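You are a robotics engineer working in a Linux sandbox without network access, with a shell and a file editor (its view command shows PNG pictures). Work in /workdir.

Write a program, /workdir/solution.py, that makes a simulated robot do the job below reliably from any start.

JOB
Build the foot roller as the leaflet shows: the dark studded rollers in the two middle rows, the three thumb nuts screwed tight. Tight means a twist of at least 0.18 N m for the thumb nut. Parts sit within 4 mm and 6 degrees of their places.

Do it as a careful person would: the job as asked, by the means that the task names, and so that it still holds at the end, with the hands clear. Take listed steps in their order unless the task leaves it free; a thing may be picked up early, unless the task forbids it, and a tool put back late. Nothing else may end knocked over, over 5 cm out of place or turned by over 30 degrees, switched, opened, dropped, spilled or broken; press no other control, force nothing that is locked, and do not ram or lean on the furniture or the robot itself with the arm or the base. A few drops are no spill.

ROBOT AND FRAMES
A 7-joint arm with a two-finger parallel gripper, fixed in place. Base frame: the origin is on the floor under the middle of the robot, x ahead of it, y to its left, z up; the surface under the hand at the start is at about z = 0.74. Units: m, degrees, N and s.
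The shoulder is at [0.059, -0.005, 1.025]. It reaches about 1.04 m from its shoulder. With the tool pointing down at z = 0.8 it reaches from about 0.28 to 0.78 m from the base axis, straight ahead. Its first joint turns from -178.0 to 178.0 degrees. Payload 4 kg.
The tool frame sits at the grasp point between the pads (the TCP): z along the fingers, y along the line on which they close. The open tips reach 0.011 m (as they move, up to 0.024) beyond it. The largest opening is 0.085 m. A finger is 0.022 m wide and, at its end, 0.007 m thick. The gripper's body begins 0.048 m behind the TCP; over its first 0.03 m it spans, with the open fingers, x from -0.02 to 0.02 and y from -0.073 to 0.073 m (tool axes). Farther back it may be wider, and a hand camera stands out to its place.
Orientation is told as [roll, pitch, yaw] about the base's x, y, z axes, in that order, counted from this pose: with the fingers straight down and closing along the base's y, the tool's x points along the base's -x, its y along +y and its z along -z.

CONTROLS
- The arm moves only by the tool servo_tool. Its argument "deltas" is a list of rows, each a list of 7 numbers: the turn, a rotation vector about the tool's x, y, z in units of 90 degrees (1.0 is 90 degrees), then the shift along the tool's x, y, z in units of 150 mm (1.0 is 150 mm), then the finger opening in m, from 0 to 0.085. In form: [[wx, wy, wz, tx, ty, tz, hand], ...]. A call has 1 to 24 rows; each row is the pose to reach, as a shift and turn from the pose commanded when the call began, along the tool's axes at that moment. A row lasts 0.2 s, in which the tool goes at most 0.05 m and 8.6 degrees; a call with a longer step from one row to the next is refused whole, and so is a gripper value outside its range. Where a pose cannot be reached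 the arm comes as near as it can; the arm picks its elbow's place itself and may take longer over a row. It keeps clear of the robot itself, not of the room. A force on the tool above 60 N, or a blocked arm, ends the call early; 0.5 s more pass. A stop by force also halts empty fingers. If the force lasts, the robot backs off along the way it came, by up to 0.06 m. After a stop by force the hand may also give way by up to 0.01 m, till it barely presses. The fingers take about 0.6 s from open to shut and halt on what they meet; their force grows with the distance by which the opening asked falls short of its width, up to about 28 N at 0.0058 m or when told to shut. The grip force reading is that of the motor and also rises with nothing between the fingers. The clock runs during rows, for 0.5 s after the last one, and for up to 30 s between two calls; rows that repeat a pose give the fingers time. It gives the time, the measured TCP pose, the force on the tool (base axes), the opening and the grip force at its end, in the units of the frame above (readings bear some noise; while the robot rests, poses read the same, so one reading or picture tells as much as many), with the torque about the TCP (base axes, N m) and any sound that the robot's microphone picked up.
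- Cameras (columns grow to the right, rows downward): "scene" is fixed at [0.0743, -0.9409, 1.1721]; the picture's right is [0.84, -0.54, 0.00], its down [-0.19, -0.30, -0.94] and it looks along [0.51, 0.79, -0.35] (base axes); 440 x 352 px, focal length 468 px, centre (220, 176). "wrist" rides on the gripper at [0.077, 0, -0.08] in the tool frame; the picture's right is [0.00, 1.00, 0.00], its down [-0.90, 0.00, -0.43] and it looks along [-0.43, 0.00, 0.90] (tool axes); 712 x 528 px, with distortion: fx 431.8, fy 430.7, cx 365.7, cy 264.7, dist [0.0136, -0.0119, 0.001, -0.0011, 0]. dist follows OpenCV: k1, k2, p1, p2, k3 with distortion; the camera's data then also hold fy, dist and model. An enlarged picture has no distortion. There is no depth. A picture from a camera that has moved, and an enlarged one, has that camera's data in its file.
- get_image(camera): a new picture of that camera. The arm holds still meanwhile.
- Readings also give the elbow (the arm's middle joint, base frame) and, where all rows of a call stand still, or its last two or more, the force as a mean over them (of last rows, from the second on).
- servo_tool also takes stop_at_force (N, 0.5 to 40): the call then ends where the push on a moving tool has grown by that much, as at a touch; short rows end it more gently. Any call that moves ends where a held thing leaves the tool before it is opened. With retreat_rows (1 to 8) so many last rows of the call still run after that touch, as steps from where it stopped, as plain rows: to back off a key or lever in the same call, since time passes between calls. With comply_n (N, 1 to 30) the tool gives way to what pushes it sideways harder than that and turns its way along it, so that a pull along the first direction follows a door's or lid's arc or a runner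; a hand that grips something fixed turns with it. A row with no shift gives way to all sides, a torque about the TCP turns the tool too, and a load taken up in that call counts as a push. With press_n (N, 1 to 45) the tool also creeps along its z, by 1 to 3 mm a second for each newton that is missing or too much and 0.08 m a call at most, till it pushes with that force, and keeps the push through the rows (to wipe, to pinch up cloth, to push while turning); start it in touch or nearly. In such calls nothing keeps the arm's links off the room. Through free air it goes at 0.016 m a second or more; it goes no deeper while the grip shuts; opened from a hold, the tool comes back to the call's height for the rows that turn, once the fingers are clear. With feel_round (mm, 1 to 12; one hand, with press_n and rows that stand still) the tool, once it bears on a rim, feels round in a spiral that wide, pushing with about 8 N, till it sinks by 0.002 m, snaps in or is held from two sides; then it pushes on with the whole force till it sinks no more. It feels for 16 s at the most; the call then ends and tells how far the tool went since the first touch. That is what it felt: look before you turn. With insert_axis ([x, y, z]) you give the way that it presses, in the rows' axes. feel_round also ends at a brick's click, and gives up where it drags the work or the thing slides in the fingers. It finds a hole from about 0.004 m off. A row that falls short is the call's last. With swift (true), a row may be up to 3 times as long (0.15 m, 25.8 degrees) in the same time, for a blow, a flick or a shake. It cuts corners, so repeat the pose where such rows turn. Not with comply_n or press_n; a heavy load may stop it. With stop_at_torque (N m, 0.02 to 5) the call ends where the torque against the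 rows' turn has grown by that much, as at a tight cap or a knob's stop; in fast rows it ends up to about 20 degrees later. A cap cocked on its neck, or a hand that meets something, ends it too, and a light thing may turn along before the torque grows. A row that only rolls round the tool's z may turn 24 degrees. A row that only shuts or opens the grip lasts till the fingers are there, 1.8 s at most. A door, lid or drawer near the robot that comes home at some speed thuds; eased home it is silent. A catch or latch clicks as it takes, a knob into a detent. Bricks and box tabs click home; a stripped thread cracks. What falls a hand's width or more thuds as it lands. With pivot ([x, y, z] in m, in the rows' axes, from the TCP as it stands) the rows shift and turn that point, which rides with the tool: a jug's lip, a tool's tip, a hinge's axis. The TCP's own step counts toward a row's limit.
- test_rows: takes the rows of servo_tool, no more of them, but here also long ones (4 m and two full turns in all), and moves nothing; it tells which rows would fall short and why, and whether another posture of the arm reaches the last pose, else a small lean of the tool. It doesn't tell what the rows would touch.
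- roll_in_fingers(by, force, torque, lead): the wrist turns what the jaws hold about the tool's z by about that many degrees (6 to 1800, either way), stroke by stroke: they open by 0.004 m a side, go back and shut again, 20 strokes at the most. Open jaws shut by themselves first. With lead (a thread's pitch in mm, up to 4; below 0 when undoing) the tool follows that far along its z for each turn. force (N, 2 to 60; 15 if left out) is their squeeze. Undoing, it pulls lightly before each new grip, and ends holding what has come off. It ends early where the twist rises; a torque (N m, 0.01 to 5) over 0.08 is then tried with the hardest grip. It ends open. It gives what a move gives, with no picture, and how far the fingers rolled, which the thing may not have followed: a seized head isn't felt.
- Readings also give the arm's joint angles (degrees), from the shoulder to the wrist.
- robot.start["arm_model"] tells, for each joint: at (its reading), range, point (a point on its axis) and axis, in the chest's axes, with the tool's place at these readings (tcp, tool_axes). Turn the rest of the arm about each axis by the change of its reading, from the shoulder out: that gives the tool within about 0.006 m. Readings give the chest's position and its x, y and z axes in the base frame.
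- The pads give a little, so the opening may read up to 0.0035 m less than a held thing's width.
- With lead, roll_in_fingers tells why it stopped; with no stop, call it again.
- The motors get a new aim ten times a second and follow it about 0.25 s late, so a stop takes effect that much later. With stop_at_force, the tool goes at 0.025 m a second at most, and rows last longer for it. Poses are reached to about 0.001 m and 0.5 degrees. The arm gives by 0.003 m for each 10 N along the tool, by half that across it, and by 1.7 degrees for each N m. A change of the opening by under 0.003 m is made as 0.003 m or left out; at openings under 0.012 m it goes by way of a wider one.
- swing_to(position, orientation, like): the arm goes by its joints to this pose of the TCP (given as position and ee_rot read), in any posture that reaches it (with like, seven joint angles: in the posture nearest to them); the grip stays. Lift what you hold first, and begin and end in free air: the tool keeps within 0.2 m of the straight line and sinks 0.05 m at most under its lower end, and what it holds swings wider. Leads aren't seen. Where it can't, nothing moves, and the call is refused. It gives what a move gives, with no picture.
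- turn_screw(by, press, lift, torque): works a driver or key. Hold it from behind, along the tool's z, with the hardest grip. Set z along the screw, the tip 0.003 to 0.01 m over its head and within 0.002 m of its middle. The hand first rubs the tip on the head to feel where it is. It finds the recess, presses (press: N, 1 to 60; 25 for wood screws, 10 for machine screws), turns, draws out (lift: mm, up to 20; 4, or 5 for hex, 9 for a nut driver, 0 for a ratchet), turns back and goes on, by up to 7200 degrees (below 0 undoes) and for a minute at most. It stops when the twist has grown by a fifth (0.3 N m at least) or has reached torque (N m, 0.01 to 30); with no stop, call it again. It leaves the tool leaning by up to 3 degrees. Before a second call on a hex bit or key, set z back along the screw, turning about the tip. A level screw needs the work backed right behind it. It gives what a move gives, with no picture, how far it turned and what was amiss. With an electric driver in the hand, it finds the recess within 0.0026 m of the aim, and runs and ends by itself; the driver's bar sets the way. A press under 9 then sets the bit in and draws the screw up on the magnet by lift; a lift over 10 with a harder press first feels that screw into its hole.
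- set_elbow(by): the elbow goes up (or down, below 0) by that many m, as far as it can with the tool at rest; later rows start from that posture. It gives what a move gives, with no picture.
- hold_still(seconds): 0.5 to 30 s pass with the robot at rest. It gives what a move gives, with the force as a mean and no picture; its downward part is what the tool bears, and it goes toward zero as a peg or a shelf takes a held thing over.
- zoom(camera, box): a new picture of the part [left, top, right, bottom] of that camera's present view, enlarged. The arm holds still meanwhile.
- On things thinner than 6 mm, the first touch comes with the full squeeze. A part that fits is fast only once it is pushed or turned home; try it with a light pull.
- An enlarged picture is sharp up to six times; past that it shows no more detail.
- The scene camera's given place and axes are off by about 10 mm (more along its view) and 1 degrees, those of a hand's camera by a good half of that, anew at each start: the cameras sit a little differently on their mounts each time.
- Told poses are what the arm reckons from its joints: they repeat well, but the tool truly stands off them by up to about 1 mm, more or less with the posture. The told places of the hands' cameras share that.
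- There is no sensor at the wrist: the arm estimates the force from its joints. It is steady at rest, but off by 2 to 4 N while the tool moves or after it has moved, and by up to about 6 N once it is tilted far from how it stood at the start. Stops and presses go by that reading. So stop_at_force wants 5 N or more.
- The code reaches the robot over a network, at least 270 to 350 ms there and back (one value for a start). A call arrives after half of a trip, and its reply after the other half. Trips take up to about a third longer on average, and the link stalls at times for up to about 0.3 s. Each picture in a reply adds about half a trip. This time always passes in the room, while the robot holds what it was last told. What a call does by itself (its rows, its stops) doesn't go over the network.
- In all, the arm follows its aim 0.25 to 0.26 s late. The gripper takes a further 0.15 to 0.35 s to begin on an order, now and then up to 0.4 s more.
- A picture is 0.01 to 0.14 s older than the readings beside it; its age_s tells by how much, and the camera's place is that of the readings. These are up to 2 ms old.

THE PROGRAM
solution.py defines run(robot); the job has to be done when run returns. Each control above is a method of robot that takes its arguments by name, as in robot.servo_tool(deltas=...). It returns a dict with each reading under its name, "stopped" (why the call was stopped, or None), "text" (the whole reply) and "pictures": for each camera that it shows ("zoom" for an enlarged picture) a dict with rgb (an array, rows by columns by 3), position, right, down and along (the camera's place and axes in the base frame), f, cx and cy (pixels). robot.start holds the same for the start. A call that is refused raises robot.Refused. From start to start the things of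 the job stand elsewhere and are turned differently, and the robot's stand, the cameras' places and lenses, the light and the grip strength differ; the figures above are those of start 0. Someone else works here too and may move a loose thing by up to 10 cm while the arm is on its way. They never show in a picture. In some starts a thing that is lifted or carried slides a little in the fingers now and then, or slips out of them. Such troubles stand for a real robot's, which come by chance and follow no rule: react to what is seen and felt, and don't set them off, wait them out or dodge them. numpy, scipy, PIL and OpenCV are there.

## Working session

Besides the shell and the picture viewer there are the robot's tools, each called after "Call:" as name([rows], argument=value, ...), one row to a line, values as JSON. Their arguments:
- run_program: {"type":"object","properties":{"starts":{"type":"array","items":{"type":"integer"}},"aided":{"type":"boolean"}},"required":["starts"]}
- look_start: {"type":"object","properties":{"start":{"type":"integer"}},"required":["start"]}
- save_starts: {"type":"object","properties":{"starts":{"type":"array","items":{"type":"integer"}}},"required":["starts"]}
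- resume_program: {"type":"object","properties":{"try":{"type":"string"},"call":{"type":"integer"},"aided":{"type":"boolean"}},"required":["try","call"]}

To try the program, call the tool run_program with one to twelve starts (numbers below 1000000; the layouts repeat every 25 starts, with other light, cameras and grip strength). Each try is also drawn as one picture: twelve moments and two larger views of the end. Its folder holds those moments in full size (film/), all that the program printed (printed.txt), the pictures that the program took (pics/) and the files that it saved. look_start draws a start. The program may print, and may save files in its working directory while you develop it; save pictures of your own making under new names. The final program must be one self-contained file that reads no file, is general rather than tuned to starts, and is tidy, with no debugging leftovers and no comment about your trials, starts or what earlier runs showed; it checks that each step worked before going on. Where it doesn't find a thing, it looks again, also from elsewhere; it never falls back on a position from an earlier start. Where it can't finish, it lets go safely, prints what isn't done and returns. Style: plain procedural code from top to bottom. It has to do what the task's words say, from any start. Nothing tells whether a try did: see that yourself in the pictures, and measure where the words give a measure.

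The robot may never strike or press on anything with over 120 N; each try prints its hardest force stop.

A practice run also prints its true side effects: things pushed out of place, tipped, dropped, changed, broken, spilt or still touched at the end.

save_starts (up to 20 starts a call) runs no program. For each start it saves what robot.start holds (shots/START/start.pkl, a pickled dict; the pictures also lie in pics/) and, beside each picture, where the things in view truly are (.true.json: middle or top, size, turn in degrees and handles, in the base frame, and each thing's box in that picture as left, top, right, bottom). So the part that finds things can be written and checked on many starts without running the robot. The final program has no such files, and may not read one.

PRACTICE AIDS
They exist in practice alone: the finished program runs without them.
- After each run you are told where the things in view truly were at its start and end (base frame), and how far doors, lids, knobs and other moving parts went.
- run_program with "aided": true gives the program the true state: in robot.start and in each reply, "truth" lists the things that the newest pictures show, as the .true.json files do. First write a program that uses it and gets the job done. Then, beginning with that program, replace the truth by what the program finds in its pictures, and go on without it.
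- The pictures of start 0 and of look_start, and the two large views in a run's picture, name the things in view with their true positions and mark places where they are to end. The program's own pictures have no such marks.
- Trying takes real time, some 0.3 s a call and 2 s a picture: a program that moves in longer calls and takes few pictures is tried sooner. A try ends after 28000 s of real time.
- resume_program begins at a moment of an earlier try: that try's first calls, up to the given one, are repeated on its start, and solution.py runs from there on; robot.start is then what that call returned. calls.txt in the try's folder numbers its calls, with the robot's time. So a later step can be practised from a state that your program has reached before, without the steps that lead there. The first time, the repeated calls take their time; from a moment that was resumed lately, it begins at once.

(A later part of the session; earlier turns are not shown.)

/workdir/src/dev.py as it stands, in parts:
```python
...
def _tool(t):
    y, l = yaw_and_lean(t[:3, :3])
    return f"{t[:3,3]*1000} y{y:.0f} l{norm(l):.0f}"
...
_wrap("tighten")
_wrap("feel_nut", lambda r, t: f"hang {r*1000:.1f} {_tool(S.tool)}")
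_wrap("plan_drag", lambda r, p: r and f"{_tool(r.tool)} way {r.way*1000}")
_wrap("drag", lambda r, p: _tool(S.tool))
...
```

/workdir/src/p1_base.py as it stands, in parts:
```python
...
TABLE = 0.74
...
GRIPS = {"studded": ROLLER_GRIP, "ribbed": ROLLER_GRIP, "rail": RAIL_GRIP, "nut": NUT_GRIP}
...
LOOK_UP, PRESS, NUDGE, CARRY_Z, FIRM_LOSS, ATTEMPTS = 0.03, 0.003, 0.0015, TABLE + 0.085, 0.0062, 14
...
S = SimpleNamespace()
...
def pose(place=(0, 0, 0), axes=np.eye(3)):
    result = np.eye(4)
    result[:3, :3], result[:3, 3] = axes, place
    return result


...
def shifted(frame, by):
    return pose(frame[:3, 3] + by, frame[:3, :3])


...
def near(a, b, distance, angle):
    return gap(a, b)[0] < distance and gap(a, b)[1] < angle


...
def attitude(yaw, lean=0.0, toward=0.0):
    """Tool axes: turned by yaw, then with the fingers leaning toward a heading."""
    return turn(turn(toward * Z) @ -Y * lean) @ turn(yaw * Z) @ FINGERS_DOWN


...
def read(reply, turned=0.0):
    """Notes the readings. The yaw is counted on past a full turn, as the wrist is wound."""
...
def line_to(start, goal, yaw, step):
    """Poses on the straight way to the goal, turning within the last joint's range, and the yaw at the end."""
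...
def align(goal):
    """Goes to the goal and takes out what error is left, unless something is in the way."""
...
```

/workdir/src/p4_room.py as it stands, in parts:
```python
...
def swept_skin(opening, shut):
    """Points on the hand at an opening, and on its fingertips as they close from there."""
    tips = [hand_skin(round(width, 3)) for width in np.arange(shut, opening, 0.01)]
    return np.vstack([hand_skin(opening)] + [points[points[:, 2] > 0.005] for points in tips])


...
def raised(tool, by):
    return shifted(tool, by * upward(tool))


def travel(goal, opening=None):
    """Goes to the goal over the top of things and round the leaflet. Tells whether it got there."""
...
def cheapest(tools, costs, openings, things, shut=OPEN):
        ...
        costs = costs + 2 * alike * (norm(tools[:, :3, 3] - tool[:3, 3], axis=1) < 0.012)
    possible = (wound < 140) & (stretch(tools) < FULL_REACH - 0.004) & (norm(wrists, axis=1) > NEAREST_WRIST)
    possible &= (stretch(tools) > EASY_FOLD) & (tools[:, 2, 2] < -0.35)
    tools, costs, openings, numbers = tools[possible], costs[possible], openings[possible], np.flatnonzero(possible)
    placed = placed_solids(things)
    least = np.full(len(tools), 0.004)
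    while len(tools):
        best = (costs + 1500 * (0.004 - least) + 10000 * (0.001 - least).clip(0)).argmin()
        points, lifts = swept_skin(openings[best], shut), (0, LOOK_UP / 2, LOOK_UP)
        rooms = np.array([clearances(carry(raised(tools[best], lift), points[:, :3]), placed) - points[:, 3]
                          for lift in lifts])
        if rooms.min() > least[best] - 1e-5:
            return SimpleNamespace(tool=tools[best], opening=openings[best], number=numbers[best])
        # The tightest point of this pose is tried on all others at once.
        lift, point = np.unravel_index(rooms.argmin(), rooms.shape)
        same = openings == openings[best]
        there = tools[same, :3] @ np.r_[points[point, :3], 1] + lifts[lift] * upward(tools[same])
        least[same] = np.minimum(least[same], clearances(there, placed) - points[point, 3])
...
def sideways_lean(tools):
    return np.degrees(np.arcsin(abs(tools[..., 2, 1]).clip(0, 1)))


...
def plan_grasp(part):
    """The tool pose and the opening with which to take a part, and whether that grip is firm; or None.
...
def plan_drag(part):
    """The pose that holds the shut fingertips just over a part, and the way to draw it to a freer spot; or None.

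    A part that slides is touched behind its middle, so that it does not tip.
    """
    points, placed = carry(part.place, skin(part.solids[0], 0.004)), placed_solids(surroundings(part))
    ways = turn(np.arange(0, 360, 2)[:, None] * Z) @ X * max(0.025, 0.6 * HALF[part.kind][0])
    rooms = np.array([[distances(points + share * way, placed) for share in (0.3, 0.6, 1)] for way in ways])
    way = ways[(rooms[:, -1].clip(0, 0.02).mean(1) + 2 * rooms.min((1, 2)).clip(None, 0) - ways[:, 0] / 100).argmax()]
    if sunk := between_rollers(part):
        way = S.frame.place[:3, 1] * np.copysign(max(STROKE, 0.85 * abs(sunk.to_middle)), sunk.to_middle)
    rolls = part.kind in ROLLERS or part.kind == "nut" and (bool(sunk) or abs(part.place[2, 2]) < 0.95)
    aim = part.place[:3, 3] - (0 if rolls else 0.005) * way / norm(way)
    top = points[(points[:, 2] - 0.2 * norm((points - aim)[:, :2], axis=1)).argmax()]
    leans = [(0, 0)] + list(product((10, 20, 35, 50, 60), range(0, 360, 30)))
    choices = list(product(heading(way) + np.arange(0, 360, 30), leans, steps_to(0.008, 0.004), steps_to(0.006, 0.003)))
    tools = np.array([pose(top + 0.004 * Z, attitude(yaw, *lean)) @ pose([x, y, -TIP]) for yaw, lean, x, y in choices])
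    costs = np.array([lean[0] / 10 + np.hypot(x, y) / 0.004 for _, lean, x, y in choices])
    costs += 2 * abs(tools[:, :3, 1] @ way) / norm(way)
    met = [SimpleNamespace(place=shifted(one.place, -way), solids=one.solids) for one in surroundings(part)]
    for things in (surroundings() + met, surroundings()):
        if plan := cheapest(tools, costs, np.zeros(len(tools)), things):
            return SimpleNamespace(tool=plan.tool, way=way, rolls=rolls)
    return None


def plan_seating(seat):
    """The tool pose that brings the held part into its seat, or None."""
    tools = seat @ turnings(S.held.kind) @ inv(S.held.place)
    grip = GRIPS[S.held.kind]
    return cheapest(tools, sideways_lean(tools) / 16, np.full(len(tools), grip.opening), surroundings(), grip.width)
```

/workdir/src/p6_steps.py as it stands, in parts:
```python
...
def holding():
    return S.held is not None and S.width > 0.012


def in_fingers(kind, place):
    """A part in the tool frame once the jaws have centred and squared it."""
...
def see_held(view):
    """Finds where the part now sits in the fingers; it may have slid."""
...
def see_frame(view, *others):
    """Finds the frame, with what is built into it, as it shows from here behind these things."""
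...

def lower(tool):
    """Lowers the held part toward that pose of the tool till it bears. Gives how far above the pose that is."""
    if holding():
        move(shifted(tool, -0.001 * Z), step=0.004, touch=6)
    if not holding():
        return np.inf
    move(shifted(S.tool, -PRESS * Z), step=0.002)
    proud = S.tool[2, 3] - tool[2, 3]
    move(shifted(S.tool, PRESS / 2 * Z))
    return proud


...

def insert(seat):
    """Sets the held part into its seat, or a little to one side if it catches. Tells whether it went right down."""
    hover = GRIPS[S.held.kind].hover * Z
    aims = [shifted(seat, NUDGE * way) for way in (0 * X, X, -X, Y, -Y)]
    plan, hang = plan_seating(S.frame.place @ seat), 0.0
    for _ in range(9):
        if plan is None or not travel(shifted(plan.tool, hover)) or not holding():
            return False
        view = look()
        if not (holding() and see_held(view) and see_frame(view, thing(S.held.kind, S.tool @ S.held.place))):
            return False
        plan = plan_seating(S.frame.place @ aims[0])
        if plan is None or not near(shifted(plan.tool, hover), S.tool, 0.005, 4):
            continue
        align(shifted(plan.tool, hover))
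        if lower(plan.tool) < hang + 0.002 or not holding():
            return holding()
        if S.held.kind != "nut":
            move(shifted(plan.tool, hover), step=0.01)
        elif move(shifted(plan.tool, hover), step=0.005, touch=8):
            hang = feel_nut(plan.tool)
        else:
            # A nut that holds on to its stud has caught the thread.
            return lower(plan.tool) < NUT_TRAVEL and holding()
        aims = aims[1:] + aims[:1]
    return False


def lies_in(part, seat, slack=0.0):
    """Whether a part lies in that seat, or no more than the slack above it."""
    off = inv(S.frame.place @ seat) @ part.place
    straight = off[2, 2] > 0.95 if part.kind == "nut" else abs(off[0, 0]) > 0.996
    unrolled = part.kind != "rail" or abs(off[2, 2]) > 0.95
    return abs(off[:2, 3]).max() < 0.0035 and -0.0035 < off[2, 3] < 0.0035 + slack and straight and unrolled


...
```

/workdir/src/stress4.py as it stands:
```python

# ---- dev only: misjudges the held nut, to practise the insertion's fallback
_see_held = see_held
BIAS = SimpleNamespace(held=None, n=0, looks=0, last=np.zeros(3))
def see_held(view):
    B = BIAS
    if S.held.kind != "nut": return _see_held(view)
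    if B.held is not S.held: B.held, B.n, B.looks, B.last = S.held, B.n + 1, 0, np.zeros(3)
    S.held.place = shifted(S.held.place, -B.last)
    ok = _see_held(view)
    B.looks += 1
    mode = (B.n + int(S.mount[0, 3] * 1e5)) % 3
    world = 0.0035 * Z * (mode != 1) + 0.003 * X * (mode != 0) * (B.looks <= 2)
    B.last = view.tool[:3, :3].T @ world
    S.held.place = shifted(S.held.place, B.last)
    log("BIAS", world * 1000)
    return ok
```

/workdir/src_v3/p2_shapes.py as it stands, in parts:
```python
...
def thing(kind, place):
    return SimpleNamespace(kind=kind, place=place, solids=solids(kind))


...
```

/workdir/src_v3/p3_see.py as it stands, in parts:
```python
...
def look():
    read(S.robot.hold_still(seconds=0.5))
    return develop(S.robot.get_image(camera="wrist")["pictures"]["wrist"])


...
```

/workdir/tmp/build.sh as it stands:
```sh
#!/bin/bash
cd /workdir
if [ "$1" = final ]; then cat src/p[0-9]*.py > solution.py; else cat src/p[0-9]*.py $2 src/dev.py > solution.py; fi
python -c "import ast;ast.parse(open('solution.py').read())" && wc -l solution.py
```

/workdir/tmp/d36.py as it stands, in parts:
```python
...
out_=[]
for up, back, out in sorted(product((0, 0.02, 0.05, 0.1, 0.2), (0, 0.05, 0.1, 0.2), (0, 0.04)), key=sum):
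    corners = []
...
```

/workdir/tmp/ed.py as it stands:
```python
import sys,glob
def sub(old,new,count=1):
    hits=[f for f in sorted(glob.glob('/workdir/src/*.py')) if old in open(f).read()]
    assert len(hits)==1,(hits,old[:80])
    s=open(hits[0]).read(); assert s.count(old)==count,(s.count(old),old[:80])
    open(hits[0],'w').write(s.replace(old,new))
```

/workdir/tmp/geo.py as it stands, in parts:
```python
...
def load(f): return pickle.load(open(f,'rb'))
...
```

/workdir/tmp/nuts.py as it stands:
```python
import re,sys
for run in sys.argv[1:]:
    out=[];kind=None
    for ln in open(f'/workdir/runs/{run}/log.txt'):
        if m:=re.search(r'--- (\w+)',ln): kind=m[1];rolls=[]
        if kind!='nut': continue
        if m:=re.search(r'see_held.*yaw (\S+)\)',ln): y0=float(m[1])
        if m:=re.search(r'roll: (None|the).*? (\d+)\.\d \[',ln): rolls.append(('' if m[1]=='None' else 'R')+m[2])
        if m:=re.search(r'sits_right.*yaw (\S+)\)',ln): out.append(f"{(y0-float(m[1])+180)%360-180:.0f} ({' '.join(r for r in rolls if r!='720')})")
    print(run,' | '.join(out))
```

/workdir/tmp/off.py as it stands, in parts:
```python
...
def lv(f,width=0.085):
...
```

```bash
cd /workdir && cat > tmp/e.py <<'E'
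exec(open('/workdir/tmp/ed.py').read())
s=open('/workdir/src/p6_steps.py').read()
a=s.index('def lower(tool):'); b=s.index('def lies_in(')
s=s[:a]+'''def insert(seat):
    """Sets the held part into its seat, or a little to one side if it catches. Tells whether it went right down."""
    hover = GRIPS[S.held.kind].hover * Z
    aims = [shifted(seat, NUDGE * way) for way in (0 * X, X, -X, Y, -Y)]
    plan = plan_seating(S.frame.place @ seat)
    for _ in range(9):
        if plan is None or not travel(shifted(plan.tool, hover)) or not holding():
            return False
        view = look()
        if not (holding() and see_held(view) and see_frame(view, thing(S.held.kind, S.tool @ S.held.place))):
            return False
        plan = plan_seating(S.frame.place @ aims[0])
        if plan is None or not near(shifted(plan.tool, hover), S.tool, 0.005, 4):
            continue
        align(shifted(plan.tool, hover))
        if holding():
            move(shifted(plan.tool, -0.001 * Z), step=0.004, touch=6)
        if not holding():
            return False
        move(shifted(S.tool, -PRESS * Z), step=0.002)
        proud = S.tool[2, 3] - plan.tool[2, 3]
        move(shifted(S.tool, PRESS / 2 * Z))
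        if proud < 0.002:
            return holding()
        # A nut that resists a light pull is on its thread after all.
        down, pull = S.tool, 8 * (S.held.kind == "nut")
        if not move(shifted(down, hover - proud * Z), step=0.005, touch=pull):
            return holding() and move(down, step=0.002) and pull > 0
        aims = aims[1:] + aims[:1]
    return False


'''+s[b:]
open('/workdir/src/p6_steps.py','w').write(s)
s=open('/workdir/src/dev.py').read()
s=s.replace('\n_wrap("feel_nut", lambda r, t: f"hang {r*1000:.1f} {_tool(S.tool)}")','')
open('/workdir/src/dev.py','w').write(s)
sub('''        points, lifts = swept_skin(openings[best], shut), (0, LOOK_UP / 2, LOOK_UP)
''','''        points, lifts = swept_skin(openings[best], shut), (0, 0.015, 0.03, 0.05, 0.07, 0.09)
''')
sub('''(0, 0.05, 0.1, 0.2), (0, 0.04)), key=sum)''','''(0, 0.05, 0.1, 0.2), (0, 0.015, 0.04)), key=sum)''')
sub('''    costs += 2 * abs(tools[:, :3, 1] @ way) / norm(way)
''','''    costs += 2 * abs(tools[:, :3, 1] @ way) / norm(way) + (sideways_lean(tools) - 50).clip(0)
''')
E
python tmp/e.py
cat > tmp/d37.py <<'E'
# every layout's nuts, with the leaflet a few mm off: is there a grasp, a route in, a seat and a route to it?
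exec(open('/workdir/tmp/off.py').read())
import json
from multiprocessing import Pool
def move(goal,step=0.04,touch=None):
    S.yaw=line_to(S.tool,goal,S.yaw,0.04)[1]; S.tool=goal; return True
def set_fingers(o): S.opening=o; S.width=o
lv('/workdir/runs/043_start72/v052.pkl'); B=S.built[:11]; TR=S.fixtures[1:]; F0=S.frame.place[:3,3].copy()
def case(a):
    i,fc,fy,c,dx,dy=a
    S.frame=thing('frame',pose([fc[0],fc[1],TABLE])); S.built=B; S.missed=[]; S.held=None
    S.fixtures=[thing('leaflet',pose([0.88+dx,fy+dy,TABLE]))]+[SimpleNamespace(kind='tray',place=shifted(t.place,(fy+0.1)*Y),solids=t.solids,half=t.half) for t in TR]
    p=thing('nut',pose([c[0],c[1],c[2]+0.001])); S.loose=[p]
    S.tool=pose([fc[0],fc[1],0.86],attitude(170)); S.yaw=170; S.opening=S.width=0.036
    g=plan_grasp(p)
    if not g:
        d=plan_drag(p); 
        if not d: return 'NONE'
        S.width=S.opening=0.0085
        return f'drag{sideways_lean(d.tool):.0f}'+('' if travel(shifted(d.tool,LOOK_UP*Z),0.0085) else '!route')
    if not travel(raised(g.tool,LOOK_UP),g.opening): return 'ROUTE'
    S.loose=[]; S.tool=g.tool; S.width=0.0256; S.held=in_fingers('nut',inv(S.tool)@p.place); S.tool=shifted(S.tool,LOOK_UP*Z)
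    if not g.firm: return 'n'
    pl=plan_seating(S.frame.place@pose([0,-0.119,0.0735]))
    if not pl: return 'SEAT'
    return 'F' if travel(shifted(pl.tool,0.024*Z)) else 'CARRY'
jobs=[]
for i in range(25):
    T=json.load(open(f'shots/{i}/pics/000_scene.true.json'))['things']
    L=[t for t in T if 'leaflet' in t['name']]; F=[t for t in T if 'frame' in t['name']][0]
    fy=L[0]['centre'][1] if L else round(F['centre'][1]/0.05)*0.05
    for t in T:
        if 'nut' in t['name'] and t['centre'][0]>0.78 and t['centre'][1]-fy+0.21>-0.08:
            jobs+= [(i,F['centre'],fy,t['centre'],dx,dy) for dx,dy in ((0,0),(-0.003,-0.003),(0.003,0.003),(0.003,-0.003))]
t=time.time()
with Pool(2) as P: R=P.map(case,jobs)
for k in range(0,len(jobs),4): print(jobs[k][0],jobs[k][3][:2],R[k:k+4])
print(time.time()-t)
E
python tmp/d37.py
```

```text
3 [0.844, -0.365] ['F', 'F', 'F', 'F']
4 [0.858, -0.438] ['F', 'F', 'F', 'F']
6 [0.823, -0.408] ['F', 'F', 'F', 'F']
9 [0.852, -0.36] ['F', 'F', 'F', 'F']
11 [0.902, -0.362] ['F', 'F', 'F', 'F']
13 [0.872, -0.46] ['n', 'drag49', 'F', 'drag0']
15 [0.832, -0.39] ['F', 'F', 'F', 'F']
17 [0.835, -0.335] ['F', 'F', 'F', 'F']
19 [0.842, -0.365] ['F', 'F', 'F', 'F']
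22 [0.845, -0.382] ['F', 'F', 'F', 'F']
22 [0.931, -0.372] ['F', 'F', 'F', 'F']
23 [0.881, -0.364] ['F', 'F', 'F', 'F']
24 [0.886, -0.373] ['F', 'F', 'F', 'F']
45.71714544296265
```

```bash
cd /workdir && cat > tmp/e.py <<'E'
exec(open('/workdir/tmp/ed.py').read())
sub('''        # A nut that resists a light pull is on its thread after all.
        down, pull = S.tool, 8 * (S.held.kind == "nut")
        if not move(shifted(down, hover - proud * Z), step=0.005, touch=pull):
            return holding() and move(down, step=0.002) and pull > 0
''','''        down, is_nut = S.tool, S.held.kind == "nut"
        if not move(shifted(down, hover - proud * Z), step=0.005, touch=8 * is_nut):
            # A nut that resists a light pull is on its thread after all.
            return is_nut and holding() and move(down, step=0.002)
''')
E
python tmp/e.py; tmp/build.sh dev src/stress4.py
```

```text
1699 solution.py
```

Call:
run_program(starts=[113,122,138,147], aided=true)

```text
start 113: the program ran to its end; ended at 1718 s after 635 calls; force stops 0; side effects: none; picture: runs/044_start113/film.png
truly, at the start (base frame, m): foot roller frame middle [0.64, -0.2, 0.774], turned -90.0 degrees; ribbed roller middle [0.552, 0.154, 0.762], turned -90.0 degrees; ribbed roller middle [0.614, 0.026, 0.762], turned -90.0 degrees; studded roller middle [0.552, 0.026, 0.762], turned -90.0 degrees; studded roller middle [0.676, 0.154, 0.762], turned -90.0 degrees; studded roller middle [0.676, 0.026, 0.762], turned -90.0 degrees; studded roller middle [0.738, 0.026, 0.762], turned -90.0 degrees; ribbed roller middle [0.614, 0.154, 0.762], turned -90.0 degrees; ribbed roller middle [0.738, 0.154, 0.762], turned -90.0 degrees; cover rail middle [0.645, -0.4,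 0.762], turned -90.0 degrees; cover rail middle [0.645, -0.452, 0.762], turned -90.0 degrees; cover rail middle [0.645, -0.504, 0.762], turned -90.0 degrees; thumb nut middle [0.438, -0.481, 0.748], turned 141.0 degrees; thumb nut middle [0.398, -0.239, 0.748], turned 57.0 degrees; thumb nut middle [0.872, -0.46, 0.748], turned -154.0 degrees
truly, at the end (base frame, m): foot roller frame middle [0.637, -0.199, 0.774], turned -90.0 degrees; ribbed roller middle [0.559, -0.258, 0.773], turned -90.0 degrees; ribbed roller middle [0.559, -0.141, 0.773], turned -90.0 degrees; studded roller middle [0.611, -0.259, 0.773], turned -90.0 degrees; studded roller middle [0.663, -0.259, 0.773], turned -90.0 degrees; studded roller middle [0.611, -0.141, 0.773], turned -90.0 degrees; studded roller middle [0.663, -0.141, 0.773], turned -90.0 degrees; ribbed roller middle [0.716, -0.259, 0.773], turned -90.0 degrees; ribbed roller middle [0.715, -0.141, 0.773], turned -90.0 degrees; cover rail middle [0.637, -0.081, 0.789], turned -90.0 degrees; cover rail middle [0.638, -0.199, 0.789], turned -90.0 degrees; cover rail middle [0.638, -0.317, 0.789], turned -90.0 degrees; thumb nut middle [0.637, -0.199, 0.807], turned 120.0 degrees; thumb nut middle [0.637, -0.081, 0.807], turned 39.0 degrees; thumb nut middle [0.638, -0.318, 0.807], turned 178.0 degrees; roller tray middle [0.645, 0.09, 0.748], turned -90.0 degrees
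The foot roller is built.
notes:  | pics 61 calls 635 cpu 74

start 122: the program ran to its end; ended at 1668 s after 625 calls; force stops 0; side effects: none; picture: runs/044_start122/film.png
truly, at the start (base frame, m): foot roller frame middle [0.625, -0.103, 0.774], turned -94.0 degrees; ribbed roller middle [0.552, 0.254, 0.762], turned -90.0 degrees; ribbed roller middle [0.614, 0.126, 0.762], turned -90.0 degrees; studded roller middle [0.552, 0.126, 0.762], turned -90.0 degrees; studded roller middle [0.676, 0.254, 0.762], turned -90.0 degrees; studded roller middle [0.676, 0.126, 0.762], turned -90.0 degrees; studded roller middle [0.738, 0.126, 0.762], turned -90.0 degrees; ribbed roller middle [0.614, 0.254, 0.762], turned -90.0 degrees; ribbed roller middle [0.738, 0.254, 0.762], turned -90.0 degrees; cover rail middle [0.645, -0.3, 0.762], turned -90.0 degrees; cover rail middle [0.645, -0.352, 0.762], turned -90.0 degrees; cover rail middle [0.645, -0.404, 0.762], turned -90.0 degrees; thumb nut middle [0.471, -0.313, 0.748], turned -103.0 degrees; thumb nut middle [0.845, -0.382, 0.748], turned 131.0 degrees; thumb nut middle [0.931, -0.372, 0.748], turned -48.0 degrees; roller tray middle [0.645, 0.19, 0.748], turned -90.0 degrees
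truly, at the end (base frame, m): foot roller frame middle [0.623, -0.102, 0.774], turned -94.0 degrees; ribbed roller middle [0.542, -0.156, 0.773], turned -94.0 degrees; ribbed roller middle [0.549, -0.039, 0.773], turned -94.0 degrees; studded roller middle [0.601, -0.042, 0.773], turned -93.0 degrees; studded roller middle [0.646, -0.163, 0.773], turned -94.0 degrees; studded roller middle [0.652, -0.045, 0.773], turned -94.0 degrees; studded roller middle [0.594, -0.159, 0.773], turned -94.0 degrees; ribbed roller middle [0.698, -0.166, 0.773], turned -94.0 degrees; ribbed roller middle [0.705, -0.049, 0.773], turned -94.0 degrees; cover rail middle [0.63, 0.016, 0.789], turned -94.0 degrees; cover rail middle [0.623, -0.102, 0.789], turned -94.0 degrees; cover rail middle [0.616, -0.22, 0.789], turned -94.0 degrees; thumb nut middle [0.631, 0.016, 0.807], turned -137.0 degrees; thumb nut middle [0.623, -0.102, 0.807], turned 102.0 degrees; thumb nut middle [0.616, -0.22, 0.807], turned -70.0 degrees; foot roller leaflet middle [0.877, -0.1, 0.873], turned -90.0 degrees
The foot roller is built.
notes:  | pics 60 calls 625 cpu 75

start 138: the program ran to its end; ended at 1821 s after 692 calls; force stops 0; side effects: none; picture: runs/044_start138/film.png
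truly, at the start (base frame, m): foot roller frame middle [0.64, -0.2, 0.774], turned -90.0 degrees; ribbed roller middle [0.552, 0.154, 0.762], turned -90.0 degrees; ribbed roller middle [0.614, 0.026, 0.762], turned -90.0 degrees; studded roller middle [0.552, 0.026, 0.762], turned -90.0 degrees; studded roller middle [0.676, 0.154, 0.762], turned -90.0 degrees; studded roller middle [0.676, 0.026, 0.762], turned -90.0 degrees; studded roller middle [0.738, 0.026, 0.762], turned -90.0 degrees; ribbed roller middle [0.614, 0.154, 0.762], turned -90.0 degrees; ribbed roller middle [0.738, 0.154, 0.762], turned -90.0 degrees; cover rail middle [0.645, -0.4, 0.762], turned -90.0 degrees; cover rail middle [0.645, -0.452, 0.762], turned -90.0 degrees; cover rail middle [0.645, -0.504, 0.762], turned -90.0 degrees; thumb nut middle [0.438, -0.481, 0.748], turned 141.0 degrees; thumb nut middle [0.398, -0.239, 0.748], turned 57.0 degrees; thumb nut middle [0.872, -0.46, 0.748], turned -154.0 degrees; roller tray middle [0.645, 0.09, 0.748], turned -90.0 degrees
truly, at the end (base frame, m): foot roller frame middle [0.636, -0.199, 0.774], turned -91.0 degrees; ribbed roller middle [0.557, -0.258, 0.773], turned -91.0 degrees; ribbed roller middle [0.56, -0.139, 0.773], turned -91.0 degrees; studded roller middle [0.609, -0.258, 0.773], turned -91.0 degrees; studded roller middle [0.662, -0.259, 0.773], turned -91.0 degrees; studded roller middle [0.612, -0.14, 0.773], turned -91.0 degrees; studded roller middle [0.663, -0.141, 0.773], turned -91.0 degrees; ribbed roller middle [0.714, -0.259, 0.773], turned -91.0 degrees; ribbed roller middle [0.716, -0.142, 0.773], turned -91.0 degrees; cover rail middle [0.639, -0.08, 0.789], turned -91.0 degrees; cover rail middle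 [0.637, -0.199, 0.789], turned -91.0 degrees; cover rail middle [0.634, -0.317, 0.789], turned -91.0 degrees; thumb nut middle [0.636, -0.199, 0.807], turned 118.0 degrees; thumb nut middle [0.638, -0.08, 0.807], turned 8.0 degrees; thumb nut middle [0.635, -0.317, 0.807], turned 160.0 degrees; roller tray middle [0.645, 0.09, 0.748], turned -90.0 degrees
The foot roller is built.
notes:  | pics 71 calls 692 cpu 87

start 147: the program ran to its end; ended at 1639 s after 627 calls; force stops 0; side effects: none; picture: runs/044_start147/film.png
truly, at the start (base frame, m): foot roller frame middle [0.625, -0.103, 0.774], turned -94.0 degrees; ribbed roller middle [0.552, 0.254, 0.762], turned -90.0 degrees; ribbed roller middle [0.614, 0.126, 0.762], turned -90.0 degrees; studded roller middle [0.552, 0.126, 0.762], turned -90.0 degrees; studded roller middle [0.676, 0.254, 0.762], turned -90.0 degrees; studded roller middle [0.676, 0.126, 0.762], turned -90.0 degrees; studded roller middle [0.738, 0.126, 0.762], turned -90.0 degrees; ribbed roller middle [0.614, 0.254, 0.762], turned -90.0 degrees; ribbed roller middle [0.738, 0.254, 0.762], turned -90.0 degrees; cover rail middle [0.645, -0.3, 0.762], turned -90.0 degrees; cover rail middle [0.645, -0.352, 0.762], turned -90.0 degrees; cover rail middle [0.645, -0.404, 0.762], turned -90.0 degrees; thumb nut middle [0.471, -0.313, 0.748], turned -103.0 degrees; thumb nut middle [0.845, -0.382, 0.748], turned 131.0 degrees; thumb nut middle [0.931, -0.372, 0.748], turned -48.0 degrees; roller tray middle [0.645, 0.19, 0.748], turned -90.0 degrees
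truly, at the end (base frame, m): foot roller frame middle [0.624, -0.102, 0.774], turned -94.0 degrees; ribbed roller middle [0.543, -0.156, 0.773], turned -95.0 degrees; ribbed roller middle [0.551, -0.037, 0.773], turned -95.0 degrees; studded roller middle [0.604, -0.042, 0.773], turned -94.0 degrees; studded roller middle [0.646, -0.164, 0.773], turned -95.0 degrees; studded roller middle [0.655, -0.047, 0.773], turned -95.0 degrees; studded roller middle [0.595, -0.159, 0.773], turned -95.0 degrees; ribbed roller middle [0.698, -0.167, 0.773], turned -94.0 degrees; ribbed roller middle [0.707, -0.05, 0.773], turned -95.0 degrees; cover rail middle [0.634, 0.016, 0.789], turned -94.0 degrees; cover rail middle [0.625, -0.102, 0.789], turned -94.0 degrees; cover rail middle [0.615, -0.22, 0.789], turned -95.0 degrees; thumb nut middle [0.634, 0.016, 0.807], turned -121.0 degrees; thumb nut middle [0.624, -0.102, 0.807], turned 107.0 degrees; thumb nut middle [0.615, -0.221, 0.807], turned -71.0 degrees; foot roller leaflet middle [0.877, -0.1, 0.873], turned -90.0 degrees
The foot roller is built.
notes:  | pics 61 calls 627 cpu 75
```

```bash
cd /workdir; for r in $(ls -d runs/044_*); do echo $r; awk '/--- nut/{f=1} f' $r/log.txt | grep "BIAS\|insert\|tighten\|plan_\|drag\|pick\|travel\|Trace\|Error" | sed 's/  */ /g; s/j\[[^]]*\]//; s/STOP servo_tool in//' | cut -c1-100 | head -24; done; python tmp/nuts.py runs/044_* | cut -c1-150
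```

```text
runs/044_start113
[402 745] BIAS [3. 0. 0.]
[412 760] BIAS [3. 0. 0.]
[419 772] insert True [640.5 -81.2 833.5] y171 l0  off [ 3.2 -0.1 0.5] 
[455 1020] tighten True 
[474 1054] BIAS [3. 0. 3.5]
[485 1070] BIAS [3. 0. 3.5]
[495 1085] BIAS [0. 0. 3.5]
[504 1100] insert True [ 638. -198.8 833.3] y141 l0  off [-2.2 0.3 4. ] 
[539 1360] tighten True 
[566 1410] BIAS [0. 0. 3.5]
[576 1425] BIAS [0. 0. 3.5]
[584 1438] BIAS [0. 0. 3.5]
[593 1452] insert True [ 624.2 -318.8 832.2] y-177 l67  off [-0.9 -0.4 5. ] 
[630 1707] tighten True 
runs/044_start122
[408 744] BIAS [3. 0. 3.5]
[418 758] BIAS [3. 0. 3.5]
[427 773] insert True [634.1 16.2 835.3] y169 l0  off [1.7 0. 5.9] 
[463 1018] tighten True 
[486 1059] BIAS [0. 0. 3.5]
[489 1063] BIAS [0. 0. 3.5]
[498 1078] insert True [ 617.2 -100.8 835.6] y170 l34  off [0.7 0.3 5. ] 
[534 1322] tighten True 
[564 1374] BIAS [3. 0. 0.]
[574 1389] BIAS [3. 0. 0.]
[581 1400] insert True [ 598.4 -221.6 829.4] y-175 l66  off [ 2. -0.4 1.4] 
[620 1658] tighten True 
runs/044_start138
[412 746] BIAS [3. 0. 0.]
[422 761] BIAS [3. 0. 0.]
[429 772] insert True [639.7 -82.7 834.1] y171 l0  off [ 2.2 -0.5 1.1] 
[460 1026] tighten True 
[482 1064] BIAS [3. 0. 3.5]
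[492 1078] BIAS [3. 0. 3.5]
[501 1093] insert True [ 639.4 -200.8 833. ] y111 l0  off [ 1.3 -0. 4. ] 
[537 1338] tighten True 
[558 1376] pick False w 0.0252 [ 857. -475.8 796.1] y-177 l64 firm False 
[625 1524] BIAS [0. 0. 3.5]
[635 1539] BIAS [0. 0. 3.5]
[645 1554] BIAS [0. 0. 3.5]
[654 1568] insert True [ 634.8 -317.8 833.5] y159 l0  off [-2.4 -0.3 3.8] 
[687 1810] tighten True 
runs/044_start147
[417 735] BIAS [0. 0. 3.5]
[426 749] insert True [635.6 15.4 833.6] y170 l0  off [-0. -0. 3.6] 
[462 990] tighten True 
[486 1032] BIAS [3. 0. 0.]
[493 1043] insert True [ 615.4 -101.1 835.3] y170 l46  off [2. 0.4 0.9] 
[531 1292] tighten True 
[557 1337] BIAS [3. 0. 3.5]
[560 1341] BIAS [3. 0. 3.5]
[570 1355] BIAS [0. 0. 3.5]
[580 1369] BIAS [0. 0. 3.5]
[589 1383] insert True [ 598.5 -222.1 828.9] y-176 l67  off [-1.8 -0.3 4.4] 
[622 1628] tighten True Traceback (most recent call last):
  File "/workdir/tmp/nuts.py", line 4, in <module>
    for ln in open(f'/workdir/runs/{run}/log.txt'):
              ~~~~^^^^^^^^^^^^^^^^^^^^^^^^^^^^^^^^
FileNotFoundError: [Errno 2] No such file or directory: '/workdir/runs/runs/044_start113/log.txt'
```

```bash
cd /workdir && cat tmp/build.sh && ls src && wc -l src/*.py && awk 'length>120' src/p*.py | head
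```

```text
#!/bin/bash
cd /workdir
if [ "$1" = final ]; then cat src/p[0-9]*.py > solution.py; else cat src/p[0-9]*.py $2 src/dev.py > solution.py; fi
python -c "import ast;ast.parse(open('solution.py').read())" && wc -l solution.py
c1.py
dev.py
e1.py
e2.py
e3.py
e4.py
e5.py
e6.py
explib.py
p1_base.py
p2_shapes.py
p3_see.py
p4_room.py
p5_find.py
p6_steps.py
stress.py
stress2.py
stress3.py
stress4.py
    17 src/c1.py
    88 src/dev.py
    22 src/e1.py
    51 src/e2.py
    23 src/e3.py
    30 src/e4.py
    14 src/e5.py
    10 src/e6.py
    63 src/explib.py
   243 src/p1_base.py
   215 src/p2_shapes.py
   233 src/p3_see.py
   277 src/p4_room.py
   317 src/p5_find.py
   309 src/p6_steps.py
    25 src/stress.py
    14 src/stress2.py
    25 src/stress3.py
    17 src/stress4.py
  1993 total
```

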